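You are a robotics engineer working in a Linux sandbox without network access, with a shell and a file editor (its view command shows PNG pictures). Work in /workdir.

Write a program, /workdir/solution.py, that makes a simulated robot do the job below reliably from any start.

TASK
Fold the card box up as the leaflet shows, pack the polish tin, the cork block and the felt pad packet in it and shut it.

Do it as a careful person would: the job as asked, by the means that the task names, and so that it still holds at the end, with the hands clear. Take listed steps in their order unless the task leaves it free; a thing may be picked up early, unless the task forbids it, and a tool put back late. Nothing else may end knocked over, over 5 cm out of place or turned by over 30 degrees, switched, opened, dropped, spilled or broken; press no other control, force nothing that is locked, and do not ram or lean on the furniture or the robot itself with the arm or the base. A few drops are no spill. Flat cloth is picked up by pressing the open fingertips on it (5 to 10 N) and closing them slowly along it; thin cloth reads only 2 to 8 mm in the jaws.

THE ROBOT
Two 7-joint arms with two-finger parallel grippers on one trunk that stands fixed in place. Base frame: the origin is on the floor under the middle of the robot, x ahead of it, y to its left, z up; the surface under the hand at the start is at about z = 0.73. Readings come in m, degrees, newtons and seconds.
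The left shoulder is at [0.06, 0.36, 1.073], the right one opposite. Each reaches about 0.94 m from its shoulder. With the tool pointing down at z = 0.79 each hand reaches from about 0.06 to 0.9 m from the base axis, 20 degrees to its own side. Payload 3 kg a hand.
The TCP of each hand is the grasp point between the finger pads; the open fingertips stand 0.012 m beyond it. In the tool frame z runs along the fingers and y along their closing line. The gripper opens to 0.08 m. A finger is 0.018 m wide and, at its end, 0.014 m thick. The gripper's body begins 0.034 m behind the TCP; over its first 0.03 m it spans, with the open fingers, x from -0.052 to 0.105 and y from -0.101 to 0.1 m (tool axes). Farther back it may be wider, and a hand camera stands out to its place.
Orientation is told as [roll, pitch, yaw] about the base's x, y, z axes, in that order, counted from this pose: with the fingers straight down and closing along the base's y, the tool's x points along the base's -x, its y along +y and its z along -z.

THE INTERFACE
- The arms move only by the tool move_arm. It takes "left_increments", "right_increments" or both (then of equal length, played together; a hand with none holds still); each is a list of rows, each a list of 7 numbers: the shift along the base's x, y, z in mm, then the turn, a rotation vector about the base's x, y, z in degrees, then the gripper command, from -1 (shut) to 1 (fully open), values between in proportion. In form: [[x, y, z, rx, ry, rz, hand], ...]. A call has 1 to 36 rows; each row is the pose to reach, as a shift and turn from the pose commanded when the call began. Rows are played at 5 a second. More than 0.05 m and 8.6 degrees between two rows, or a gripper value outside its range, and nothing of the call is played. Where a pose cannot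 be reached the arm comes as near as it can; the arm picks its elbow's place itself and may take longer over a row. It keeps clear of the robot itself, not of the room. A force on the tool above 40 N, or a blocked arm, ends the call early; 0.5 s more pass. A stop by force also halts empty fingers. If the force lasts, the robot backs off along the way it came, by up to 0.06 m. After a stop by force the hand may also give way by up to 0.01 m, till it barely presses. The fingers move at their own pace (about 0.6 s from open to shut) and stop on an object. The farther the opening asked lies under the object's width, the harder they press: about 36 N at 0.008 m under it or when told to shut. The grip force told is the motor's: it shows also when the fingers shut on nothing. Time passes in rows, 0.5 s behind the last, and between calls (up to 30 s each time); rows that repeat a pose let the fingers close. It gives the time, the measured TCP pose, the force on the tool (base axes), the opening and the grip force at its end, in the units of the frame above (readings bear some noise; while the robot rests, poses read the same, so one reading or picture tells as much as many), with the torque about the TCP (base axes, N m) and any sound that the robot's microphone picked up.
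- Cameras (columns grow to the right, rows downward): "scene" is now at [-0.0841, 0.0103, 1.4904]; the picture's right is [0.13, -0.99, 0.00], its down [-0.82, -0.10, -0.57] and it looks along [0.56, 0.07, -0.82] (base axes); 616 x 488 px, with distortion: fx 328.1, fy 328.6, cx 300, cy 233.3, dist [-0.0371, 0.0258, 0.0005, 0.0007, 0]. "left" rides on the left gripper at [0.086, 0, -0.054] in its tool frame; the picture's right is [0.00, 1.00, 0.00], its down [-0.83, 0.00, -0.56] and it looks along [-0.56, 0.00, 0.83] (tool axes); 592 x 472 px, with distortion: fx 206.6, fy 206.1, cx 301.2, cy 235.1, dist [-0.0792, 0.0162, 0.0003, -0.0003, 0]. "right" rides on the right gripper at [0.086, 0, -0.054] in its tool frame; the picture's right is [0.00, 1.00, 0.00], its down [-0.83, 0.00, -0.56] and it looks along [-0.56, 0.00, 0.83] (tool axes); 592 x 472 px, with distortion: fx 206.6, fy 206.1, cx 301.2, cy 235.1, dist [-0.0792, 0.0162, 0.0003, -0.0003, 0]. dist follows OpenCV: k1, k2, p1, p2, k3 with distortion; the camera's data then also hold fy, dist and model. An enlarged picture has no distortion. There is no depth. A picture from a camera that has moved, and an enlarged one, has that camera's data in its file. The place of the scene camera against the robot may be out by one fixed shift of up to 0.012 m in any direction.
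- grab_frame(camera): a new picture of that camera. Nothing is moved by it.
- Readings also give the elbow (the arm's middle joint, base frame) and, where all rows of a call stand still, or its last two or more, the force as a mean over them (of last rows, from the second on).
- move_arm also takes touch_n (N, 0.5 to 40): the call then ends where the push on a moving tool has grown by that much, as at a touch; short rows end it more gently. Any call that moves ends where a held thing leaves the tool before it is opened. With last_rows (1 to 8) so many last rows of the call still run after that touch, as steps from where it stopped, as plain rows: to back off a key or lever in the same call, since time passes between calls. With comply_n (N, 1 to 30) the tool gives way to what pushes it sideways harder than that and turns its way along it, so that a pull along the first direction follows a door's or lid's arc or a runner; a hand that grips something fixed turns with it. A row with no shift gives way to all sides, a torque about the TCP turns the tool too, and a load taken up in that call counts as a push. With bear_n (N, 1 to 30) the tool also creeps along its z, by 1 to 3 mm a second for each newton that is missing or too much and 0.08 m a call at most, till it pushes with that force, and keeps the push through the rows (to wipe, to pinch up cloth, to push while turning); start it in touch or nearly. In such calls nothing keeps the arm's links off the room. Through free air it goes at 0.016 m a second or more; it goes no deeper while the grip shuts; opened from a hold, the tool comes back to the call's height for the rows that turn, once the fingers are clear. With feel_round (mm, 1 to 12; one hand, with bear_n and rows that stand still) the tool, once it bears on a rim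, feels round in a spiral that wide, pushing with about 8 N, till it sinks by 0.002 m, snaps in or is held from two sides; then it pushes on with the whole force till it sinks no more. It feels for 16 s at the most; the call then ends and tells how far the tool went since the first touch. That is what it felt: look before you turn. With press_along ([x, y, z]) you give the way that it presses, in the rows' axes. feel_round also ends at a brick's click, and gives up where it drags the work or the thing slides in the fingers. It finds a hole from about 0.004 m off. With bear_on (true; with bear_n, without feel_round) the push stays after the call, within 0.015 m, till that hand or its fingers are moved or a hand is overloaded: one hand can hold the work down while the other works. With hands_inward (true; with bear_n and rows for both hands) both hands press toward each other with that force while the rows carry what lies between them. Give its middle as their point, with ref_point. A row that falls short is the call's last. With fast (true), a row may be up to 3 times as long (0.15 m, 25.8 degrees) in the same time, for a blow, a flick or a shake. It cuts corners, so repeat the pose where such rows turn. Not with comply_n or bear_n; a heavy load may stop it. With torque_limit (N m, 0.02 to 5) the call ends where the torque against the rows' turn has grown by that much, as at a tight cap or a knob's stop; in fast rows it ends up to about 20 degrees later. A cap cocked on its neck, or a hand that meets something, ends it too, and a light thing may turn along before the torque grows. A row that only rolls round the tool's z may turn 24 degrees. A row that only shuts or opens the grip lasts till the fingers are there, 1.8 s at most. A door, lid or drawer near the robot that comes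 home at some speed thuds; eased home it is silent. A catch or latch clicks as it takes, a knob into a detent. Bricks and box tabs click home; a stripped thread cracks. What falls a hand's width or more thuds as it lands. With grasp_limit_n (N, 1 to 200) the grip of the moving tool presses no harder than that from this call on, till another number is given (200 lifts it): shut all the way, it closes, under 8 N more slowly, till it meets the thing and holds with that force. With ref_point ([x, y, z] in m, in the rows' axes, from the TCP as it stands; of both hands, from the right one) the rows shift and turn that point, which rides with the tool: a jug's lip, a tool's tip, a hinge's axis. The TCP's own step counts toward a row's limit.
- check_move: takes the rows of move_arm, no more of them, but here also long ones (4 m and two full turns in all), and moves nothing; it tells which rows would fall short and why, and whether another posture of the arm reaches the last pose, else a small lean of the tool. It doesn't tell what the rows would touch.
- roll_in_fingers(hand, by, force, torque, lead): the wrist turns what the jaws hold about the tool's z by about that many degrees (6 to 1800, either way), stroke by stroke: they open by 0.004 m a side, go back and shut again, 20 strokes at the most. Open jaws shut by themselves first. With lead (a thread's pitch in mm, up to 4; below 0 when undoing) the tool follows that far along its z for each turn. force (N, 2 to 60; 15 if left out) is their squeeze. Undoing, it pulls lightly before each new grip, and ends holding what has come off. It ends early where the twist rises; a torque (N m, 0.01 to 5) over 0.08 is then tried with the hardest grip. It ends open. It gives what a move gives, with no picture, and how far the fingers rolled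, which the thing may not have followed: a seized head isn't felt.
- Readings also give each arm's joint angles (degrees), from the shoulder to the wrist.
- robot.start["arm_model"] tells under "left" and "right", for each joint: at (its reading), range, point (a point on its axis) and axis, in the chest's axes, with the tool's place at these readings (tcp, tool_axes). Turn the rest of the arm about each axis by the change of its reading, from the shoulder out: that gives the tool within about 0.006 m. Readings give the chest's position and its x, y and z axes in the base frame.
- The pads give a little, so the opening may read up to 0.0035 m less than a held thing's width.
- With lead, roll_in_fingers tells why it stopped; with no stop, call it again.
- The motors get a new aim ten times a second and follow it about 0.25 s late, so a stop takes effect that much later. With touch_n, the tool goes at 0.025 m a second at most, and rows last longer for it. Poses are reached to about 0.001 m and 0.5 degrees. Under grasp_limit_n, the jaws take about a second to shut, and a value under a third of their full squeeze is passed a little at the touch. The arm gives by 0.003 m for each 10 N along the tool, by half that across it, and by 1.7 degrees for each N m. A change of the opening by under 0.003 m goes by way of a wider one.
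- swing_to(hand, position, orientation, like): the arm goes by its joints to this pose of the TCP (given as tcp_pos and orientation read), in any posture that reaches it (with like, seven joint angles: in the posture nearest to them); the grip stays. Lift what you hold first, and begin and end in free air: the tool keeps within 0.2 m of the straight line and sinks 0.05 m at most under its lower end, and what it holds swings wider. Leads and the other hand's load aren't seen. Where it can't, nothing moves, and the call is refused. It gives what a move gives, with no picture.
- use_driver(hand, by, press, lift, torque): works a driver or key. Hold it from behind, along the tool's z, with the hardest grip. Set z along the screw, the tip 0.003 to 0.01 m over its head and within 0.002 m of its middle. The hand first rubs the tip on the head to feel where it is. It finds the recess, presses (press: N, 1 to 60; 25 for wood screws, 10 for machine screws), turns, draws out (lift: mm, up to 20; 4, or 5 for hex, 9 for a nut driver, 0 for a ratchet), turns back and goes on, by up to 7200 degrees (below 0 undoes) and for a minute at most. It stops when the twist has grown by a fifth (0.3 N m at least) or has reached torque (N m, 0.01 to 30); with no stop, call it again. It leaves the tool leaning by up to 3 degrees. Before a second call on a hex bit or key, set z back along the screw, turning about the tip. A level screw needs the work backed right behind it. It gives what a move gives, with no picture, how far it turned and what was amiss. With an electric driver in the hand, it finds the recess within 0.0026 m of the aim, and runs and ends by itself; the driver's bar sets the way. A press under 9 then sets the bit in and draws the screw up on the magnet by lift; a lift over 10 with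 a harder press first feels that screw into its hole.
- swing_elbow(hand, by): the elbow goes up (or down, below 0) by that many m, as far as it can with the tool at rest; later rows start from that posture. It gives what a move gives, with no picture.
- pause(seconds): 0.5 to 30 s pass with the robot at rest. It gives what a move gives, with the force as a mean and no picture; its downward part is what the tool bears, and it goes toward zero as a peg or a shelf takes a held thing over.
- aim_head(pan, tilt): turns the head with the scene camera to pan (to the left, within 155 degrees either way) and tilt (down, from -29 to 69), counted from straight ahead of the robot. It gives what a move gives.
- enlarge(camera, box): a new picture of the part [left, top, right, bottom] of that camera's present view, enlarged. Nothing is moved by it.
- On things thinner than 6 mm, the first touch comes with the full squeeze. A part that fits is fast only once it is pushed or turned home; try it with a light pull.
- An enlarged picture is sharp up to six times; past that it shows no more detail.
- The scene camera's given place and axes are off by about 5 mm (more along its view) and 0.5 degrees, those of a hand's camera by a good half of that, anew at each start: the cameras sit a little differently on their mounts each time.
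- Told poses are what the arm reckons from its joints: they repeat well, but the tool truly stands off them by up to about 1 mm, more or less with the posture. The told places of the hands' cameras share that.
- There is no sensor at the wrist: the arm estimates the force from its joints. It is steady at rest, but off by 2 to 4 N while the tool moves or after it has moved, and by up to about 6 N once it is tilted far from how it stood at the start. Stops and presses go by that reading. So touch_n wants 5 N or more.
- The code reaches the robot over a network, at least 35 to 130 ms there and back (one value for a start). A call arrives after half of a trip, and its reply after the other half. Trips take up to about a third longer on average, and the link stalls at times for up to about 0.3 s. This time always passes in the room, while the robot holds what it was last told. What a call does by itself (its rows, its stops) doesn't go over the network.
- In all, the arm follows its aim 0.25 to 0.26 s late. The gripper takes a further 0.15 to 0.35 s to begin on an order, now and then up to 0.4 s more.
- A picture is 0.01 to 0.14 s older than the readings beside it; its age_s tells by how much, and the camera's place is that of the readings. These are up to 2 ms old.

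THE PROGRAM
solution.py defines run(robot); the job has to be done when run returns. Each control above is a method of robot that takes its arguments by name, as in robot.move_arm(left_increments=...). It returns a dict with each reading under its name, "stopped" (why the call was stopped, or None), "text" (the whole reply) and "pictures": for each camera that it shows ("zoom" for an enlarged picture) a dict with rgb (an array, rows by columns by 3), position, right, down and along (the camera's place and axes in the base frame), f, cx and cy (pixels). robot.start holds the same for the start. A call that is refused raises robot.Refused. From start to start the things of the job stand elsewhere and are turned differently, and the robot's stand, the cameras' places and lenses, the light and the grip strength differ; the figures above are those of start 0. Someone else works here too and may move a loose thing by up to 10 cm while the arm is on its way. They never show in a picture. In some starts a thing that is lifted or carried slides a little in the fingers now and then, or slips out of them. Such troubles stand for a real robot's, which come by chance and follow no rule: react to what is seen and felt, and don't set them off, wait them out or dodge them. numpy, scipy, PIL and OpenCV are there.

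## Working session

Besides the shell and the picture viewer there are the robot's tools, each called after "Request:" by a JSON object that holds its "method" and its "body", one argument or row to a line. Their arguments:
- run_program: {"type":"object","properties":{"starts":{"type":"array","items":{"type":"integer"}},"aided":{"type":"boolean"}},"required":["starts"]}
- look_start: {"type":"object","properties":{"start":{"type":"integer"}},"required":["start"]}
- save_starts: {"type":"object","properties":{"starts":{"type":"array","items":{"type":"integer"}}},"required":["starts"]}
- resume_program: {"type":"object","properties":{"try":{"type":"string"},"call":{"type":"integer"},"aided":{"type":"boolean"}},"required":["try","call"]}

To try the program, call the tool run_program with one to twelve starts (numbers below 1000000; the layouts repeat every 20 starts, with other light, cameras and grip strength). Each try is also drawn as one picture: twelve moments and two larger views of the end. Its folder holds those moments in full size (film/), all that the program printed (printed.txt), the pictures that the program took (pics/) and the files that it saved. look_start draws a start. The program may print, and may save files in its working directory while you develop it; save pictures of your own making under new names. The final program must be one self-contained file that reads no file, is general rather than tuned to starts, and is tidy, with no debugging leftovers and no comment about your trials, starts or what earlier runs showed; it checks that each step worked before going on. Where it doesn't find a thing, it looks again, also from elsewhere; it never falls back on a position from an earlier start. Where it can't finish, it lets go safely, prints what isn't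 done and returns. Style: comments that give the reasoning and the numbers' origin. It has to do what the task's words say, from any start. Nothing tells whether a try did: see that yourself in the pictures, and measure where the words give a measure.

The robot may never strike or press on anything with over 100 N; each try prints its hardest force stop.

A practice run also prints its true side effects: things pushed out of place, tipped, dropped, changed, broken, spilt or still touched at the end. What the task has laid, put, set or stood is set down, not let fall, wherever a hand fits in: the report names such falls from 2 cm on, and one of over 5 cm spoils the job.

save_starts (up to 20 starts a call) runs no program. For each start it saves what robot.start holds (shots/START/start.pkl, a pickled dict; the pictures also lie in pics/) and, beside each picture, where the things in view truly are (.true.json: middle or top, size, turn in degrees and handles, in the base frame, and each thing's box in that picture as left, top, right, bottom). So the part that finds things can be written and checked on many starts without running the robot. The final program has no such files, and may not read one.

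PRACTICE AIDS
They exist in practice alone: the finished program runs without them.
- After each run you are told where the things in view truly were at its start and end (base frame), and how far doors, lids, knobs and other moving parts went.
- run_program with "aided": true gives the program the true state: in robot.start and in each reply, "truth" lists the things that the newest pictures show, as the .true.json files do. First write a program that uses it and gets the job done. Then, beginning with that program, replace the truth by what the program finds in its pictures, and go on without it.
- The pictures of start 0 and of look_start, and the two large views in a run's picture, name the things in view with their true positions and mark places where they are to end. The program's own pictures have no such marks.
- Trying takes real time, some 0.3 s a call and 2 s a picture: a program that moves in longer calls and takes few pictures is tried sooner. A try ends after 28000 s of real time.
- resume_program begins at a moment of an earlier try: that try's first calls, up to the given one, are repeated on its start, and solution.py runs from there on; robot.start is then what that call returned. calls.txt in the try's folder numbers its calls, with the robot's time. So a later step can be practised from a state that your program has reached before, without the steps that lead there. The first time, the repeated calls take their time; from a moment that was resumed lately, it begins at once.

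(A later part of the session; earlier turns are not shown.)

```bash
cd /workdir; cat dev/p5.py
```

```text
# ---------------------------------------------------------------------------- folding

ENDS = {'far': 1, 'near': -1}    # the sign of u


def hold(hand, tool, point, load):
    """Press the shut fingers on point, so that the force on them is load."""
    hand.go((on_tips(tool, point + 40 * Z), tool, 0), (on_tips(tool, point + 6 * Z), tool))
    hand.tare()
    hand.go((on_tips(tool, point - (2 + load[2] / STIFFNESS) * Z), tool), step=3)
    hand.bear(load)
    if hand.force[2] < load[2] / 2:
        raise Trouble('there is nothing under the holding hand')


def let_go(hand, height=130):
    hand.shift(15 * Z, step=8)
    hand.rise(height)


def finger_side(lean, v, z, up=0, u=0):
    """The hand at the lid's end, leaning outward; its fingers' inner side, up from the tip, at v, z."""
    tool = attitude(-90, lean)
    return vec(u, v, z) - tool @ vec(-9, 0, TIP - up), tool, 0


def on_lid(wall, lid, reach, out=0.0):
    """v, z of the lid, reach from its crease and out from its middle, at these two crease angles."""
    total = wall + lid
    return (vec(WALL_V + WALL_HEIGHT * cos(wall), CARD / 2 + WALL_HEIGHT * sin(wall))
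            + reach * vec(cos(total), sin(total)) + out * vec(sin(total), -cos(total)))


class Flap:
    """A panel that lies on the table and is folded by one shut hand while the other holds.

    x counts outward from the crease at origin; inward is the way that the hand pushes.
    """

    def __init__(self, hand, tool, origin, inward, length):
        self.hand, self.tool, self.origin, self.inward, self.length = hand, tool, origin, inward, length

    def at(self, x, z):
        return on_tips(self.tool, self.origin - self.inward * x + z * Z, self.inward), self.tool, 0

    def edge(self, angle, press, under):
        """The finger against the panel's free edge, press mm into it and under mm below it."""
        return self.at(self.length * cos(angle) + CARD / 2 * sin(angle) - press, self.length * sin(angle) - under)

    def face(self, angle, radius, press):
        out = CARD / 2 - press
        return self.at(radius * cos(angle) + out * sin(angle), CARD / 2 + radius * sin(angle) - out * cos(angle))

    def press_edge(self, push, low):
        """Move in just over the table until the edge pushes back. Returns how far the aim is into it."""
        hand, length = self.hand, self.length
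        hand.go(self.at(length + 8, 3), self.at(length + 7, low + 0.7), self.at(length + 4, low))
        hand.tare()
        x = length - 4
        for _ in range(6):
            hand.go(self.at(x, low), step=3)
            force = -hand.force @ self.inward
            if force > push - 1.5:
                felt = (self.at(0, 0)[0] - hand.position) @ self.inward + 0.2 * force    # it gives 0.2 mm/N
                self.origin = self.origin - self.inward * (felt - length)
                return felt - x
            x -= min(4, (push - force) / 2)
        raise Trouble('the edge was not felt')

    def lift(self, pushes=(11, 14, 17), second=None):
        """Raise the edge by friction until the panel stays up far enough for a finger to get under.

        The finger's end holds it up to about 30 degrees, so this takes two strokes.
        If the edge slips off in the first, it is taken harder and lower.
        """
        hand, length = self.hand, self.length
        hand.go(self.at(length + 8, 50), self.at(length + 8, 8))
        for push, low in zip(pushes, (0.6, 0.3, 0.1)):
            press = self.press_edge(push, low)
            hand.go(*[self.edge(angle, press + more, 0) for angle, more in
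                      ((8, 1), (16, 2), (23, 3), *[(30, 3)] * 8)], step=15)
            slipped = -hand.force @ self.inward < 3.5
            hand.go(self.at(length + 8, 0.45 * length), self.at(length + 8, 6), self.at(length + 8, 2))
            if not slipped:
                break
        stroke = second(press) if second else [
            self.edge(angle, share * press, under) for angle, share, under in
            ((10, 1, 2), (18, 1, 4), (26, 1, 5), (34, 0.9, 6), (43, 0.7, 6), (52, 0.6, 6))]
        hand.go(*[self.at(length - x, 0.8) for x in (-2, 3, press, press)], *stroke, step=12)

    def push_over(self, radius, peak, press=0):
        """From under the raised edge, push the panel round to peak, and aim press mm deeper."""
        hand = self.hand
        hand.go(self.at(self.length + 8, 22), self.at(self.length + 8, 4), self.at(self.length + 3, 3),
                *[self.edge(angle, 3, 9 + max(0, angle - 40) / 20) for angle in (18, *range(30, 81, 10))],
                *[self.face(angle, radius, 2) for angle in (*range(90, peak, 10), peak)], step=10)
        if press:
            hand.shift(1.5 * self.inward - press * Z, step=3)
        hand.bot.wait(SET_TIME)
        hand.go(*[self.face(angle, radius, -3) for angle in (140, 120, 100, 80)],
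                self.at(25, radius), self.at(25, 62), self.at(-25, 85), step=15)


class Job(Workplace):
    """The leaflet's steps. Swivels are those that keep the two forearms farthest apart."""

    def step(self, what, act, check):
        """Act and check, up to three times; act is told how often it was tried before."""
        for tried in range(3):
            for part in (lambda: act(tried), check):
                try:
                    if part():
                        return
                except Trouble as trouble:
                    print(f'{what}: {trouble}')
                    self.retreat()
        raise GiveUp(f'{what} did not work')

    def hold_base(self, u, v, load):
        tool = attitude(0, 16)
        self.back.swing((on_tips(tool, vec(u, v, 130)), tool), 45)
        hold(self.back, tool, vec(u, v, CARD), load)

    def hold_rim(self, lean):
        tool = attitude(90, -lean)
        self.front.swing((on_tips(tool, vec(0, -110, 140)), tool), 45)
        hold(self.front, tool, vec(0, RIM_V, RIM_Z), 20 * Z)

    # ------------------------------------------------------------------------ 2: sides

    def side(self, end):
        name, sign = f'{end} side', ENDS[end]

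        def act(tried):
            flap = Flap(self.front, attitude(90, -22), vec(sign * SIDE_U, -16, 0), -sign * U, 48.5)
            clear = (vec(0, -115, 135), flap.tool)
            self.front.swing(clear)
            # A little preload against the push, or the arm's give lets the blank slide.
            self.hold_base(-sign * 15, 72, vec(-sign * 4, 0, 27))
            self.front.go((flap.at(56, 60)[0] - 20 * V, flap.tool))
            if self.box.angles[name] < 15:
                flap.lift()
                self.front.go(flap.at(56, 40))
            # Over the base the hand must keep away from the holder. The ears meet the card at 136
            # degrees and bend back; the last stretch takes 22 N, to which the arm gives way.
            flap.origin = flap.origin - 46 * V
            flap.push_over(38, 155, press=5.5 + 3 * tried)
            self.front.go(clear)
            let_go(self.back)

        expected = {name: 88, f'{end} front ear': -28, f'{end} back ear': -28}
        self.step(f'Folding the {name}', act, lambda: self.inspect(expected)[name] > 80)

    # ------------------------------------------------------------------------ 3, 6: ears

    def ear(self, hand, tool, sign, way, peak):
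        """Swing an ear in with a fingertip's corner; way is the sign of v at its end of the side."""
        corners = TIP_CORNERS @ tool.T

        def at(angle, z=25, off=0):
            along = vec(-sign * sin(angle), way * cos(angle), 0)
            push = vec(-sign * cos(angle), -way * sin(angle), 0)
            ahead = corners @ push
            corner = np.average(corners, 0, np.exp((ahead - ahead.max()) / 1.5))
            corner += push * (ahead.max() - corner @ push)
            corner[2] = corners[:, 2].min()
            return vec(sign * SIDE_U, way * EAR_V, z) + 40 * along - (CARD / 2 + off) * push - corner, tool, 0

        # Pressing the sides down has bent the ears outward by up to 45 degrees.
        hand.go(at(-65, 60), at(-65), *[at(angle) for angle in (*range(-50, peak, 10), peak)])
        self.bot.wait(SET_TIME)
        hand.go(*[at(angle, off=2) for angle in (*range(peak, 55, -20), 55)], at(55, 60))

    def ears(self, which):
        names, way = [f'{end} {which} ear' for end in ENDS], -1 if which == 'front' else 1
        hand, tool = self.front if way < 0 else self.back, attitude(-90 * way, -10 if way < 0 else 18)

        def act(tried):
            hand.swing((vec(0, 170 * way, 150), tool), 0 if way < 0 else 20)
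            if way < 0:
                self.hold_base(0, 75, 20 * Z)
            else:
                self.hold_rim(12)
            for name, sign in zip(names, ENDS.values()):
                if self.box.angles[name] < 65:
                    self.ear(hand, tool, sign, way, 150)
            hand.go((vec(0, 170 * way, 150), tool))
            let_go(self.bot.other(hand))

        def check():
            angles = self.inspect(dict.fromkeys(names, 84))
            return min(angles[name] for name in names) >= 65

        self.step(f'Folding the {which} ears', act, check)

    # ------------------------------------------------------------------------ 4, 5: front wall

    def raise_front(self, tried):
        """The wall, its top and the inner wall rise as one strip, 101 long."""
        hand, flap = self.front, Flap(self.front, attitude(), vec(0, -WALL_V, 0), V, 101)

        def strip(angle, radius, lean, u=-28):
            tool = attitude(0, -lean)
            corners = TIP_CORNERS @ tool.T
            point = flap.origin + vec(u, -radius * cos(angle), radius * sin(angle))
            return point - corners[corners[:, 1] > 0].mean(0), tool, 0

        hand.swing(flap.at(120, 130), -20)
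        self.hold_base(45, 60, vec(0, 3, 27))
        flap.lift([9 + 4 * tried], lambda press: [
            flap.edge(8, press + 1, 3), strip(16, 90, 7, 0), strip(26, 87, 14, 0), strip(38, 83, 22, -10),
            strip(50, 80, 30, -20), strip(65, 78, 30), strip(80, 78, 30), strip(92, 78, 30)])
        self.bot.wait(3)
        hand.go(strip(70, 80, 30), strip(45, 85, 30), strip(30, 115, 30), step=20)
        hand.shift(vec(0, -20, 70))
        let_go(self.back)

    def roll_front(self, tried):
        """One open finger rolls the strip over the ears; then the jaws pinch its tabs to their slots."""
        hand, wide = self.front, 42

        def pad(inside, z, lean, opening=wide):
            """The end of the inner finger's pad, inside mm behind the front crease."""
            tool = attitude(0, -lean)
            return vec(-28, inside - WALL_V, z) - tool @ vec(0, opening / 2, TIP), tool, opening

        hand.swing(pad(-125, 130, 30), -20)
        self.hold_base(45, 60, vec(0, 3, 27))
        hand.go(*[pad(-125, 55, 30)] * 3, pad(-105, 55, 30))
        hand.go(pad(-60, 60, 30), pad(-35, 72, 30), pad(-12, 78, 30), step=12)
        # The two creases of the top lie only 7 apart and yield alike. A push close to them
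        # bends the outer one first, which later lets the tabs reach down into their slots.
        hand.go(pad(5, 78, 30), pad(11, 66, 30), pad(16, 58, 30), pad(21, 52, 30), pad(23, 42, 30), step=5)
        self.bot.wait(2)
        hand.go(pad(30, 44, 25), pad(37, 42, 18), pad(40, 34, 10), step=6)
        # The outer finger now backs the wall, and the palm needs the holder's room.
        let_go(self.back, 100)
        self.back.shift(vec(0, 120, 50))
        hand.tare()
        # The fingertip follows the inner wall's face down; on its edge it would wedge.
        hand.go(*[pad(inside, z, 0, inside + 1.5) for inside, z in
                  ((40.5, 30), (37, 25), (33, 19), (29, 14), (25, 10)) for _ in range(4)])
        for _ in range(3):
            # Leaning inward brings the squeeze to the inner wall's foot, where the tabs are.
            hand.go(*[pad(23, 6, -8, 26.5)] * 2, *[pad(20, 4.5, -18, 26.5)] * 4)
            hand.go(*[(*pad(12, 4.5, -18, 18)[:2], 0)] * 15)
            hand.go(*[(*pad(8.3, 7, 0, 9.8)[:2], 0)] * 6)
            # Two layers with an ear between them are 9.8 thick; a tab off its slot makes it 18.
            if hand.width < 13:
                # The palm lies on the rim. It drives the tabs home if the jaws let the card slide.
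                hand.grip(0, grasp_limit_n=11)
                for load in (20, 28, 31, 31):
                    if self.bot.clicks < 2:
                        hand.bear(load * Z)
                        self.bot.wait(2)
                hand.go(pad(8.3, 7, 0, 9.8)[:2], step=3, grasp_limit_n=200)
            hand.grip(26.5)
            if self.bot.clicks:
                break
        else:
            hand.grip(OPEN)    # else the springy strip hangs between the fingers
        hand.rise(130)

    def front_wall(self):
        locked = {'front wall': 90, 'wall top': 90, 'inner wall': 90}
        self.step('Raising the front wall', self.raise_front,
                  lambda: self.inspect({'front wall': 36, 'wall top': 22})['front wall'] > 20)
        self.bot.clicks = 0    # each of the two tabs clicks as it locks
        self.step('Rolling in the inner wall', self.roll_front,
                  lambda: self.inspect(locked)['front wall'] > 80 and self.bot.clicks)
        self.set_box(self.box.changed(locked | {f'{end} {part}': 90 for end in ENDS for part in ('side', 'front ear')}))

    # ------------------------------------------------------------------------ 7: back wall

    def raise_back(self, tried):
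        """Pulling the rim tips the tray and lifts the lid's end, so that a finger gets under it."""
        hand = self.back
        self.hold_rim(0)
        hand.swing(finger_side(30, 365, 120), -25)
        flat = self.box.angles['back wall'] < 8
        if flat:
            self.front.shift(-12 * V, step=3)
        hand.go(finger_side(30, 365, 34), finger_side(30, 327, 34), step=15)
        if flat:
            self.front.shift(12 * V, step=3)
        # The lid gives a little too, so the wall is upright when the finger is at 103 degrees.
        arc = [finger_side(36 if angle < 20 else 40, WALL_V + radius * cos(angle), radius * sin(angle))
               for angle, radius in ((15, 236), (25, 232), (35, 228), (50, 224), (60, 223), (70, 223),
                                     (80, 223), (90, 223), (97, 222), (103, 221))]
        hand.go(*arc, step=20)
        hand.go(*arc[-2:0:-1])
        hand.shift(60 * V, vec(0, 60, 80))
        let_go(self.front)

    def back_wall(self):
        self.step('Raising the back wall', self.raise_back,
                  lambda: self.inspect({'back wall': 25, 'lid': 11}, 280)['back wall'] > 14)

    # ------------------------------------------------------------------------ 8: wings and flap

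    def press_lid(self):
        """Lay the lid flat, which rocks the tray back. Returns the poses by which to let it rise."""
        hand, wall, lid = self.front, self.box.angles['back wall'], self.box.angles['lid']

        def pose(rocked):
            slope = wall + lid - rocked
            tool = attitude(90, -20 - max(0, slope - 36) / 2)
            corners = TIP_CORNERS @ tool.T
            touching = corners[np.argsort(corners @ vec(0, -sin(slope), cos(slope)))[:2]].mean(0)
            v, z = on_lid(max(0, wall - rocked), min(lid, slope), 50, -CARD / 2)
            return vec(0, v, z) - touching, tool, 0

        self.back.swing((vec(0, 360, HIGH), attitude(-90, 20)), -20)
        hand.swing((vec(0, 60, 190), pose(-15)[1]), 65)
        hand.go(pose(-15))
        hand.tare()
        hand.go(*[pose(rocked) for rocked in np.linspace(0, wall + lid, 8)], step=12)
        hand.shift(-9 * Z, step=3)
        hand.bear(25 * Z)
        return [pose(rocked) for rocked in np.linspace(wall + lid, -10, 8)]

    def wing(self, end):
        name, sign = f'{end} wing', ENDS[end]
        flap = Flap(self.back, attitude(-90, 28), vec(sign * WING_U, 278, 0), -sign * U, 40)
        self.front.bear(vec(-sign * 4, 0, 25))
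        self.back.swing((flap.at(-30, 110)[0] + 30 * V, flap.tool), -20)
        self.back.go(flap.at(48, 60))
        if self.box.angles[name] < 15:
            flap.lift()
        flap.push_over(30, 172)
        self.back.shift(vec(0, 30, 20))

    def lid_flap(self):
        """The flap is left short of square: its spring against the inner wall keeps the lid shut."""
        hand, flap = self.back, Flap(self.back, attitude(-90), vec(25, FLAP_V, 0), -V, 39.5)

        def face(angle, lean):
            return finger_side(lean, flap.origin[1] + 30 * cos(angle), CARD / 2 + 30 * sin(angle), u=25)

        self.front.bear(vec(0, -3, 25))
        hand.swing(flap.at(50, 110), -15)
        if self.box.angles['flap'] < 15:
            flap.lift()
        hand.go(flap.at(48, 20), flap.at(48, 3))
        hand.go(flap.at(42, 3), *[flap.edge(angle, 3, 9) for angle in (18, 30, 40)],
                face(45, 5), face(60, 12), face(75, 20), *[face(angle, 25) for angle in range(90, 136, 15)], step=10)
        self.bot.wait(SET_TIME)
        hand.go(*[face(angle, 25) for angle in (115, 95, 75, 60)])
        hand.shift(vec(0, 40, 60))

    def lid_rims(self):
        expected = {'flap': 77, 'far wing': 98, 'near wing': 98, 'back wall': 21, 'lid': 7}

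        def to_do():
            # A wing that stands under 90 degrees comes down on the side's top, not inside it.
            return [name for name, least in (('far wing', 89), ('near wing', 89), ('flap', 50))
                    if self.box.angles[name] < least]

        def act(tried):
            way_up = self.press_lid()
            for name in to_do():
                self.lid_flap() if name == 'flap' else self.wing(name.split()[0])
            self.back.shift(vec(0, 90, 40))
            self.front.go(*way_up, (vec(0, 0, 190), way_up[-1][1]), step=15)

        def check():
            self.inspect(expected, 280)
            return not to_do()

        self.step('Folding the wings and the flap', act, check)

    # ------------------------------------------------------------------------ packing

    def is_packed(self, thing):
        """On the floor of the box, where the wings and the flap come down past it."""
        u, v, _ = self.box.frame.from_base(thing.points()).T
        return abs(u).max() < 77 and v.min() > -76 and v.max() < 88

    def free_spot(self, thing):
        """Its own spot, unless something that has slipped lies there."""
        others = [self.box.frame.from_base(other.points())[:, :2] for other in self.things
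                  if other is not thing and self.in_tray(other)]
        half = thing.size[:2] / 2

        def merit(spot):
            # The fingers stand 18 off the thing at its height, and 30 at the rim's.
            room = min(75 - abs(spot[0]) - half[0], spot[1] - half[1] + 55, 68 - spot[1] - half[1])
            for points in others:
                for size in (half, vec(9, half[1] + 16)):
                    room = min(room, (abs(points - spot) - size).max(1).min())
            return min(room, 4) - 0.02 * np.linalg.norm(spot - thing.spot)

        return max((thing.spot + (u, v) for u in range(-90, 91, 3) for v in range(-75, 76, 3)), key=merit)

    def pack(self, thing):
        def routes(hand):
            frame, (u, v) = self.box.frame, self.free_spot(thing)
            start = frame.from_base(thing.frame.origin)
            # From the lid's end, round the open lid on the far side, where there is table below.
            ways = [[(u, v)], [(160, start[1]), (160, v), (u, v)]]
            return [[Frame(*frame.to_base(vec(*stop, 0))[:2], frame.yaw) for stop in way] for way in ways]

        self.move_thing(thing, lambda: self.is_packed(thing), routes, CARD)

    # ------------------------------------------------------------------------ 9: shut

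    def shut(self, tried):
        hand, holder = self.back, self.front
        rest = self.box.angles['back wall'] + self.box.angles['lid']
        lying = rest < 60    # else it was shut before and has sprung up halfway

        def creases(slope):
            # The back wall takes most of the bend.
            wall = min(90, self.box.angles['back wall'] + 0.83 * (slope - rest))
            return wall, slope - wall

        def under(slope):
            return finger_side(36, *on_lid(*creases(slope), 173, CARD / 2), up=26)

        def push(slope):
            tool, normal = attitude(-90, 36), vec(0, -sin(slope), cos(slope))
            point = vec(0, *on_lid(*creases(slope), np.interp(slope, [120, 150], [152 if lying else 125, 140]), CARD / 2))
            return point - tool @ (TIP * Z) - normal * 9 * abs(tool[:, 0] @ normal), tool, 0

        def tuck(v, z):
            tool = attitude(90, -38)
            return vec(0, v, z) - tool @ vec(-9, 0, TIP), tool, 0

        self.hold_rim(38)
        if lying:
            position, tool, _ = under(min(13, rest - 9))
            hand.swing((position + vec(0, 45, 90), tool), -20)
            hand.go((position + 25 * V, tool, 0), (position, tool))
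            hand.tare()
            hand.go(*map(under, (20, 30, 40, 50)), *map(push, range(60, 121, 10)), step=20)
        else:
            hand.swing(push(min(rest, 120) - 25), -20)
            hand.tare()
            hand.go(*map(push, range(int(min(rest, 120)) - 15, 121, 10)), step=20)
        hand.go(*map(push, (126, 132, 138, 145, 153)), step=10)
        # The wings are in and steady the box. The flap would land on the rim, so it is tucked in.
        holder.go(tuck(-74, 68), tuck(-105, 80), tuck(-105, 88), step=10)
        hand.go(push(157), push(160), step=8)
        holder.go(tuck(-88, 88), tuck(-73, 88), step=5)
        self.bot.move({hand: [push(163), push(166), push(169)],
                       holder: [tuck(-74, 80), tuck(-75, 72), tuck(-76, 66)]}, step=5)
        holder.go(tuck(-85, 68), tuck(-150, 100), step=10)
        for slope in (173, 176, 178, 180, 182, 184):
            hand.go(push(slope), step=5)
            if hand.force[2] > 13:
                break
        self.bot.wait(SET_TIME + 1)
        hand.shift(20 * Z, step=3)
        hand.shift(vec(0, 100, 100))

    def is_shut(self):
        self.bot.wait(3)
        angles = self.inspect({'back wall': 88, 'lid': 92})
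        return angles['back wall'] > 80 and angles['back wall'] + angles['lid'] > 174

    # ------------------------------------------------------------------------ the whole job

    def stages(self):
        return [('finding everything', self.survey),
                ('making room', self.make_room),
                *[(f'the {end} side', lambda end=end: self.side(end)) for end in ENDS],
                ('the front ears', lambda: self.ears('front')),
                ('the front wall', self.front_wall),
                ('the back ears', lambda: self.ears('back')),
                ('the back wall', self.back_wall),
                ('the wings and the flap', self.lid_rims),
                *[(f'packing the {thing.name}', lambda thing=thing: self.pack(thing)) for thing in self.things],
                ('looking at the packed box', lambda: self.inspect({}, 280)),
                ('shutting the lid', lambda: self.step('Shutting the lid', self.shut, self.is_shut))]


def run(robot):
    job = Job(robot)
    stages = job.stages()
    for number, (_, stage) in enumerate(stages):
        try:
            stage()
        except (GiveUp, Trouble) as reason:
            job.retreat()
            print(f'Stopped: {reason}. Not done: {", ".join(name for name, _ in stages[number:])}.')
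            return
    print('The box is folded, packed and shut.')
```

```bash
cd /workdir; cat dev/p4.py
```

```text
# ---------------------------------------------------------------------------- the workplace

HIGH = 220         # TCP height for swings: they may sink 50, and the open lid stands 140 high
GRASP_Z = 7        # fingertips over a thing's bottom: in the box the palm then clears the rim by 5


class Workplace:
    """What is where, how to look at it, and how to get the blank and the things into place."""

    def __init__(self, robot):
        self.bot = Bot(robot)
        # The spots leave about 9 mm to each neighbour and to the wings and flap that come down.
        self.things = [Thing('cork block', (70, 44, 19), cork_colour, (-30, -27)),
                       Thing('felt pad packet', (66, 46, 20), packet_colour, (-30, 39)),
                       Thing('polish tin', (54, 54, 20), tin_colour, (40, 5))]
        self.box = self.leaflet = self.wall = self.bare = None
        self.front = self.back = None    # the hands at the front wall's and at the lid's end

    def set_box(self, box):
        self.box = box
        self.front, self.back = self.bot.hands[::-1] if box.frame.mirror > 0 else self.bot.hands
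        for hand in self.bot.hands:
            hand.frame = box.frame

    # ------------------------------------------------------------------------ looking

    def overviews(self):
        """Pictures from high over the table, from ever more places."""
        views = []
        for hand in self.bot.hands:
            hand.frame = ROOM
            hand.rise(HIGH)
        for places in ([(400, 230, 380), (570, 260, 360)], [(330, 380, 300), (620, 380, 330)],
                       [(300, 170, 330), (520, 170, 330)]):
            for x, y, z in places:
                for hand in self.bot.hands:
                    hand.swing((vec(x, y * hand.arm.side, z), DOWN))
                views += [View(hand) for hand in self.bot.hands]
            yield views

    def known(self, but):
        return [self.leaflet] + [thing.points() for thing in self.things if thing.frame and thing is not but]

    def survey(self):
        for views in self.overviews():
            box = find_box(views)
            if box is None:
                continue
            learn_colours(views, box)
            self.leaflet, self.wall = find_leaflet(views), find_wall(views)
            if self.leaflet is not None and all([thing.find(views, [self.leaflet]) for thing in self.things]):
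                share, seen = table_map(views, lambda view: view.table() | view.card())
                # The floor is as grey as the table: trust only what is behind the nearest thing.
                nearest = min([thing.frame.x for thing in self.things] + [box.frame.x - 60])
                self.bare = (cv2.erode(np.uint8((share > 0.7) & seen), np.ones((15, 15))) > 0) \
                    & (MAP[..., 0] >= nearest)
                return self.set_box(box)
        raise GiveUp('the blank, the leaflet or one of the things was not found')

    def search(self, thing):
        if not any(thing.find(views, self.known(thing)) for views in self.overviews()):
            raise GiveUp(f'the {thing.name} was not found again')

    def search_box(self, angles=None):
        mirrors = (self.box.frame.mirror,) if angles else (1, -1)
        box = next(filter(None, (find_box(views, angles, mirrors) for views in self.overviews())), None)
        if box is None:
            raise GiveUp('the box was not found again')
        self.set_box(box)

    def lookout(self, hand, v):
        """Hold a hand over its end of the box, its camera outward and looking in."""
        hand.frame = self.box.frame
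        end = -1 if hand is self.front else 1
        if hand.aim[0][2] < 120:
            hand.rise(130)
        hand.swing((vec(0, v, HIGH - 20), attitude(-90 * end)))

    def look(self, expected, back):
        """Measure the box with both cameras, and the panels whose angle is expected."""
        self.lookout(self.back, back)
        self.lookout(self.front, -130)
        views = [View(hand) for hand in self.bot.hands]
        box = self.box.changed(expected)

        def doubt(one, name):
            """Where the pictures do not tell, the expected angle wins, and after it the former one."""
            angle = one.angles[name]
            return min(4 * abs(angle - expected[name]), 4 * abs(angle - self.box.angles[name]) + 60)

        def best(choices):
            tries = [box.changed(dict(zip(choices, angles))) for angles in itertools.product(*choices.values())]
            return min(tries, key=lambda one: one.mismatch(views) + sum(doubt(one, name) for name in choices))

        # A fold that did not take, or has sprung back, would mislead the fit.
        box = best({name: {angle, self.box.angles[name], KEPT * angle if angle > 80 else angle}
                    for name, angle in expected.items()}).fitted(views, reaches=(20, 10))
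        for name in [*expected] * 2:    # one panel may hide or carry another
            box = best({name: [expected[name], *range(-48 if 'ear' in name else 0, 103, 6)]})
        return box.fitted(views, list(expected), reaches=(10, 5, 2.5)), views

    def inspect(self, expected, back=240):
        """The panels' angles now. If the box is not where it was, it is sought from high up."""
        known = self.box
        for angles in (None, known.angles | expected, known.angles):
            if angles:
                self.search_box(angles)
                self.set_box(Box(self.box.frame, known.angles))
            box, views = self.look(expected, back)
            if box.support >= 80 and box.overlap(views) > 0.86:
                self.set_box(box)
                return box.angles
        self.set_box(known)
        raise Trouble('the box is not as expected in the pictures')

    def calibrate(self):
        """Find the cameras' true places: an error of theirs turns with the hand, the blank does not."""
        views = []
        for yaw, z in ((90, 200), (25, 150), (-40, 190)):
            self.bot.move({self.front: [(vec(0, -110, z), attitude(yaw), 0)],
                           self.back: [(vec(0, 230, z), attitude(-yaw), 0)]})
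            views += [View(hand) for hand in self.bot.hands]
        box = self.box.fitted(views).fitted(views, reaches=(8, 4, 2.5, 2), calibrate=True)
        if box.support < 400:
            raise Trouble('the blank does not fit its pictures')
        self.set_box(box)

    # ------------------------------------------------------------------------ room to move

    def retreat(self):
        """After any trouble: let go, lift the hands straight up and part them."""
        def lift(hand):
            holds = hand.width > 3 and hand.aim[0][2] < 100
            if holds:
                hand.grip(min(OPEN, hand.width + 14), grasp_limit_n=200)
            hand.rise(min(170, hand.aim[0][2] + 12), step=6)
            if holds:    # springy card may still hang between the fingers
                hand.rise(55)
                hand.grip(OPEN)
            hand.rise(170)

        def part(hand):
            try:
                self.rest(hand)
            except Trouble:    # a swing is refused while the arms are close together
                hand.shift(50 * hand.arm.side * V)
                self.rest(hand)

        # One arm may be in the other's way, so each has a second turn.
        for move in (lift, part):
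            waiting = list(self.bot.hands)
            for hand in self.bot.hands * 2:
                if hand in waiting:
                    hand.frame = ROOM
                    hand.sync()
                    try:
                        move(hand)
                        waiting.remove(hand)
                    except Trouble as trouble:
                        print(f'The {hand.name} hand is not free: {trouble}')
        if self.box:
            self.set_box(self.box)

    def rest(self, hand):
        hand.frame, place = ROOM, vec(380, 330 * hand.arm.side, 320)
        if np.linalg.norm(hand.position - place) > 10:
            hand.rise(HIGH)
            hand.swing((place, DOWN))

    def obstacles(self, but):
        wall = skin((200, 1000), (self.wall, self.wall), (TABLE_Z, TABLE_Z + 700), 12)
        return cKDTree(np.vstack([*self.known(but), self.box.points(), wall]))

    @staticmethod
    def gap(obstacles, points, limit=25):
        return min(limit, obstacles.query(points, distance_upper_bound=limit)[0].min())

    def posture(self, hand, position, tool, obstacles):
        """The swivel nearest to none with which the arm reaches a pose clear of the room."""
        for swivel in (0, 20, -20, 40, -40):
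            joints = hand.arm.solve(position, tool, swivel)
            if joints is not None and hand.arm.slack(joints) > 8:
                balls = hand.arm.balls(joints)
                if (obstacles.query(balls[:, :3])[0] - balls[:, 3]).min() > 15:
                    return swivel
        return None

    def plan_grasp(self, thing, frame, obstacles, crosswise=False):
        """Hand, its yaw against the thing, swivel and opening, or None if there is no room.

        Only a grasp across the short side fits into the box; crosswise allows the other too.
        """
        yaws = range(-150, 181, 30) if thing.round else (0, 180, 90, -90)[:4 if crosswise else 2]
        for hand in sorted(self.bot.hands, key=lambda one: -one.arm.side * frame.y):
            for yaw in sorted(yaws, key=lambda one: abs((one + frame.yaw + 180) % 360 - 180)):
                width = thing.size[1] if yaw % 180 == 0 else thing.size[0]
                position, tool = frame.to_base((GRASP_Z + TIP) * Z), attitude(frame.yaw + yaw)
                for opening in (OPEN, width + 16, width + 8):
                    # 2 up: the flat blank may lie under the fingertips.
                    if opening <= OPEN and self.gap(obstacles, hand_points(position + 2 * Z, tool, opening)) > 5:
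                        swivel = self.posture(hand, position, tool, obstacles)
                        if swivel is not None and hand.arm.solve(position + 160 * Z, tool, swivel) is not None:
                            return hand, yaw, swivel, opening
                        break
        return None

    # ------------------------------------------------------------------------ picking and placing

    def take(self, thing, crosswise=False):
        """Grasp a thing where it is now. Returns the hand, which then works in the thing's frame."""
        for _ in range(4):
            planned = thing.frame
            plan = self.plan_grasp(thing, planned, self.obstacles(thing), crosswise)
            if plan is None:
                raise Trouble(f'there is no room to grasp the {thing.name}')
            hand, yaw, swivel, opening = plan
            self.rest(self.bot.other(hand))
            hand.frame, tool = planned, attitude(yaw)
            hand.rise(HIGH - 40)
            hand.swing(((HIGH - 40) * Z, tool), swivel)
            hand.go((100 * Z, tool, OPEN))
            if not thing.find([View(hand)], self.known(thing), planned.origin):
                self.search(thing)
                continue
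            turned = (thing.frame.yaw - planned.yaw + 90) % 180 - 90
            if np.linalg.norm(thing.frame.origin - planned.origin) > 15 or abs(turned) > 20:
                continue
            hand.frame = thing.frame = Frame(thing.frame.x, thing.frame.y, planned.yaw + turned)
            hand.go(*[(42 * Z, tool, opening)] * 3)
            hand.tare()
            floor = CARD if self.in_tray(thing) else 0
            if hand.go(((floor + GRASP_Z + TIP) * Z, tool), step=5, touch_n=10):
                hand.grip(0)
                # The pads give, so the width may read 3.5 less.
                if -6 < hand.width - thing.size[1 if yaw % 180 == 0 else 0] < 4:
                    return hand
                hand.grip(opening)
            hand.rise(100)
        raise Trouble(f'the {thing.name} was not grasped')

    def in_tray(self, thing):
        return self.box.angles['front wall'] > 60 and abs(self.box.frame.from_base(thing.frame.origin)).max() < 85

    def low_path(self, thing, grasp, stops, obstacles):
        """Frames and heights along which a held thing passes all else as low as it can, or None.

        Low, because a thing may slip out of the fingers.
        """
        places = [vec(stop.x, stop.y) for stop in stops]
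        places = np.vstack([places[0], *[
            np.linspace(one, other, int(np.linalg.norm(other - one) / 25) + 2)[1:]
            for one, other in zip(places, places[1:])]])
        yaws = np.interp(range(len(places)), [0, 0.6 * len(places)], [stops[0].yaw, stops[-1].yaw])
        frames = [Frame(*place, yaw) for place, yaw in zip(places, yaws)]
        load = np.vstack([hand_points(*grasp, thing.size[1])[::2], thing.points(ROOM)[::2] - ROOM.origin])
        heights = [next((z for z in range(15, 180, 10) if self.gap(obstacles, frame.to_base(load + z * Z)) > 9),
                        np.inf) for frame in frames]
        heights = [max(heights[max(0, index - 1):index + 2]) for index in range(len(heights))]
        return None if max(heights) == np.inf else list(zip(frames, heights))

    def put(self, hand, thing, routes, floor):
        """Carry the held thing along the lowest of the routes and set it down at the end."""
        start, (position, tool), width = hand.frame, hand.aim, hand.width
        grasp, obstacles = ((GRASP_Z + TIP) * Z, tool), self.obstacles(thing)
        # The hand ends with the route's yaw, whichever way it holds the thing.
        last = routes[0][-1]
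        end = Frame(last.x, last.y, start.yaw + (last.yaw - yaw_of(tool) - start.yaw + 180) % 360 - 180)
        paths = [self.low_path(thing, grasp, [start, *route[:-1], end], obstacles) for route in routes]
        if not any(paths):
            raise Trouble(f'there is no way to carry the {thing.name}')
        path = min(filter(None, paths), key=lambda one: max(z for _, z in one))
        hand.frame = ROOM
        hand.go(*[(frame.origin - ROOM.origin + grasp[0] + z * Z, frame.axes @ tool) for frame, z in path], step=30)
        hand.frame = end
        if abs(hand.width - width) > 8:
            raise Trouble(f'the {thing.name} has slipped')
        # It may have slid down in the fingers, so the floor is felt for from well above.
        hand.go((grasp[0] + min(floor + 24, path[-1][1]) * Z, tool))
        hand.tare()
        hand.go((grasp[0] + (floor - 3) * Z, tool), step=4, touch_n=6)
        hand.grip(min(OPEN, hand.width + 11))
        hand.sync()
        thing.frame = Frame(end.x, end.y, 0 if thing.round else (end.yaw + 90) % 180 - 90)
        hand.rise(130)
        if not thing.find([View(hand)], self.known(thing), end.origin):
            raise Trouble(f'the {thing.name} is not where it was put')

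    def move_thing(self, thing, done, plan_routes, floor, crosswise=False):
        for _ in range(5):
            if done():
                return
            try:
                hand = self.take(thing, crosswise)
                self.put(hand, thing, plan_routes(hand), floor)
            except Trouble as trouble:
                print(f'Moving the {thing.name}: {trouble}')
                self.retreat()
                self.search(thing)
        if not done():
            raise GiveUp(f'the {thing.name} could not be moved')

    # ------------------------------------------------------------------------ making room

    def working_place(self):
        """Square to the robot, midway between the arms, and with room for a palm behind the box."""
        mirror, leaflet = self.box.frame.mirror, cKDTree(self.leaflet)
        palms = np.array([(260, v, 35) for v in range(-190, 360, 10)])
        for x in range(530, 380, -5):
            frame = Frame(x, -110 * mirror, 0, mirror)
            if all(self.gap(leaflet, frame.to_base(palms - back * U)) > 10 for back in range(0, 200, 15)):
                return frame
        raise GiveUp('there is no room to fold the box')

    def drag_path(self, goal):
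        """Frames that take the blank to goal; it first backs off the leaflet if it has to."""
        start, leaflet = self.box.frame, cKDTree(self.leaflet[self.leaflet[:, 2] < TABLE_Z + 10])
        outline = start.from_base(self.box.place(RIM_PANEL, RIM_POINT))
        least = min(12, self.gap(leaflet, start.to_base(outline)) - 2)
        first, last = vec(start.x, start.y, start.yaw), vec(goal.x, goal.y, goal.yaw)
        for back in (0, 25, 50, 75, 100):
            middle = first - back * U
            count = int(max(abs(last - middle) / [8, 8, 2])) + 2
            path = [Frame(*pose, start.mirror) for pose in
                    [*np.linspace(first, middle, back // 8 + 1)[1:], *np.linspace(middle, last, count)[1:]]]
            if min(self.gap(leaflet, frame.to_base(outline)) for frame in path) >= least:
                break
        return path

    def in_the_way(self, goal):
        """A test of places: would a thing of that radius meet the moving blank or a low hand?"""
        outline = self.box.frame.from_base(self.box.points())[::5]
        swept = cKDTree(np.vstack([frame.to_base(outline) for frame in self.drag_path(goal)[::2]])[:, :2])

        def test(places, radius):
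            u, v, _ = goal.from_base(places).T
            # Fingers work up to 35 outside the blank; leaning cameras come down behind the lid.
            low = ((abs(u) < 170 + radius) & (-245 - radius < v) & (v < 425 + radius)
                   | (abs(u) < 50 + radius) & (0 < v) & (v < 485 + radius))
            return low | (swept.query(places[..., :2])[0] < radius + 8)
        return test

    def park(self, thing, goal):
        """Move a thing to the nearest free place, unless it is out of the way and can be grasped."""
        in_the_way = self.in_the_way(goal)

        def done():
            return (not in_the_way(thing.frame.origin, thing.radius)
                    and self.plan_grasp(thing, thing.frame, self.obstacles(thing)))

        def routes(hand):
            places, obstacles = MAP[::2, ::2][self.bare[::2, ::2]], self.obstacles(thing)
            places = places[~in_the_way(places, thing.radius + 10) & (places[:, 0] < 790)]
            for other in self.things:
                if other is not thing:
                    places = places[np.linalg.norm(places - other.frame.origin, axis=1) > 115]
            for place in sorted(places, key=lambda one: np.linalg.norm(one - thing.frame.origin)):
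                position, lying = place + (GRASP_Z + TIP + 2) * Z, Frame(*place[:2], yaw_of(hand.aim[1]))
                if (self.gap(obstacles, hand_points(position + 25 * Z, DOWN, OPEN)) > 20
                        and self.gap(obstacles, thing.points(lying)) > 20
                        and self.posture(hand, position, DOWN, obstacles) == 0
                        and self.plan_grasp(thing, lying, obstacles)):
                    return [[Frame(*place[:2])]]
            raise Trouble('there is no free place')

        self.move_thing(thing, done, routes, 0, crosswise=True)

    def refind_box(self):
        """From over the two points by which it is dragged."""
        for hand, v in ((self.back, 240), (self.front, -60)):
            self.lookout(hand, v)
        box = find_box([View(hand) for hand in self.bot.hands])
        self.set_box(box) if box else self.search_box()

    def drag(self, goal):
        """Press on the blank with both hands and slide it; it follows by about 85 %."""
        start = self.box.frame
        spots = {self.front: (vec(0, -50, 0), attitude(90, -10)), self.back: (vec(0, 240, 0), attitude(-90, 10))}

        def poses(frames, z):
            return {hand: [(start.from_base(frame.to_base(on_tips(tool, spot + z * Z))),
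                            start.axes.T @ frame.axes @ tool, 0) for frame in frames]
                    for hand, (spot, tool) in spots.items()}

        self.bot.move(poses([start], 60))
        self.bot.move(poses([start], 14))
        for hand in spots:
            hand.feel_level(CARD, 20)
        beyond = goal.moved(*0.15 * vec(goal.x - start.x, goal.y - start.y, goal.yaw - start.yaw))
        path = self.drag_path(beyond)
        self.bot.move(poses([start, *path], -0.5), step=10)    # 3.5 mm into the card: 7 N
        self.bot.move(poses(path[-1:], 40), step=15)

    def make_room(self):
        goal = self.working_place()
        for _ in range(8):
            try:
                for thing in self.things:
                    self.park(thing, goal)
                before = self.box.frame
                self.refind_box()
                frame = self.box.frame
                if abs(frame.x - goal.x) < 9 and abs(frame.y - goal.y) < 15 and abs(frame.yaw) < 3:
                    return self.calibrate()
                if np.linalg.norm(frame.origin - before.origin) < 15:    # else plan anew
                    self.drag(goal)
                    self.set_box(Box(goal))
                    self.refind_box()
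            except Trouble as trouble:
                print(f'Placing the blank: {trouble}')
                self.retreat()
                self.search_box()
        raise GiveUp('the blank could not be brought into place')
```

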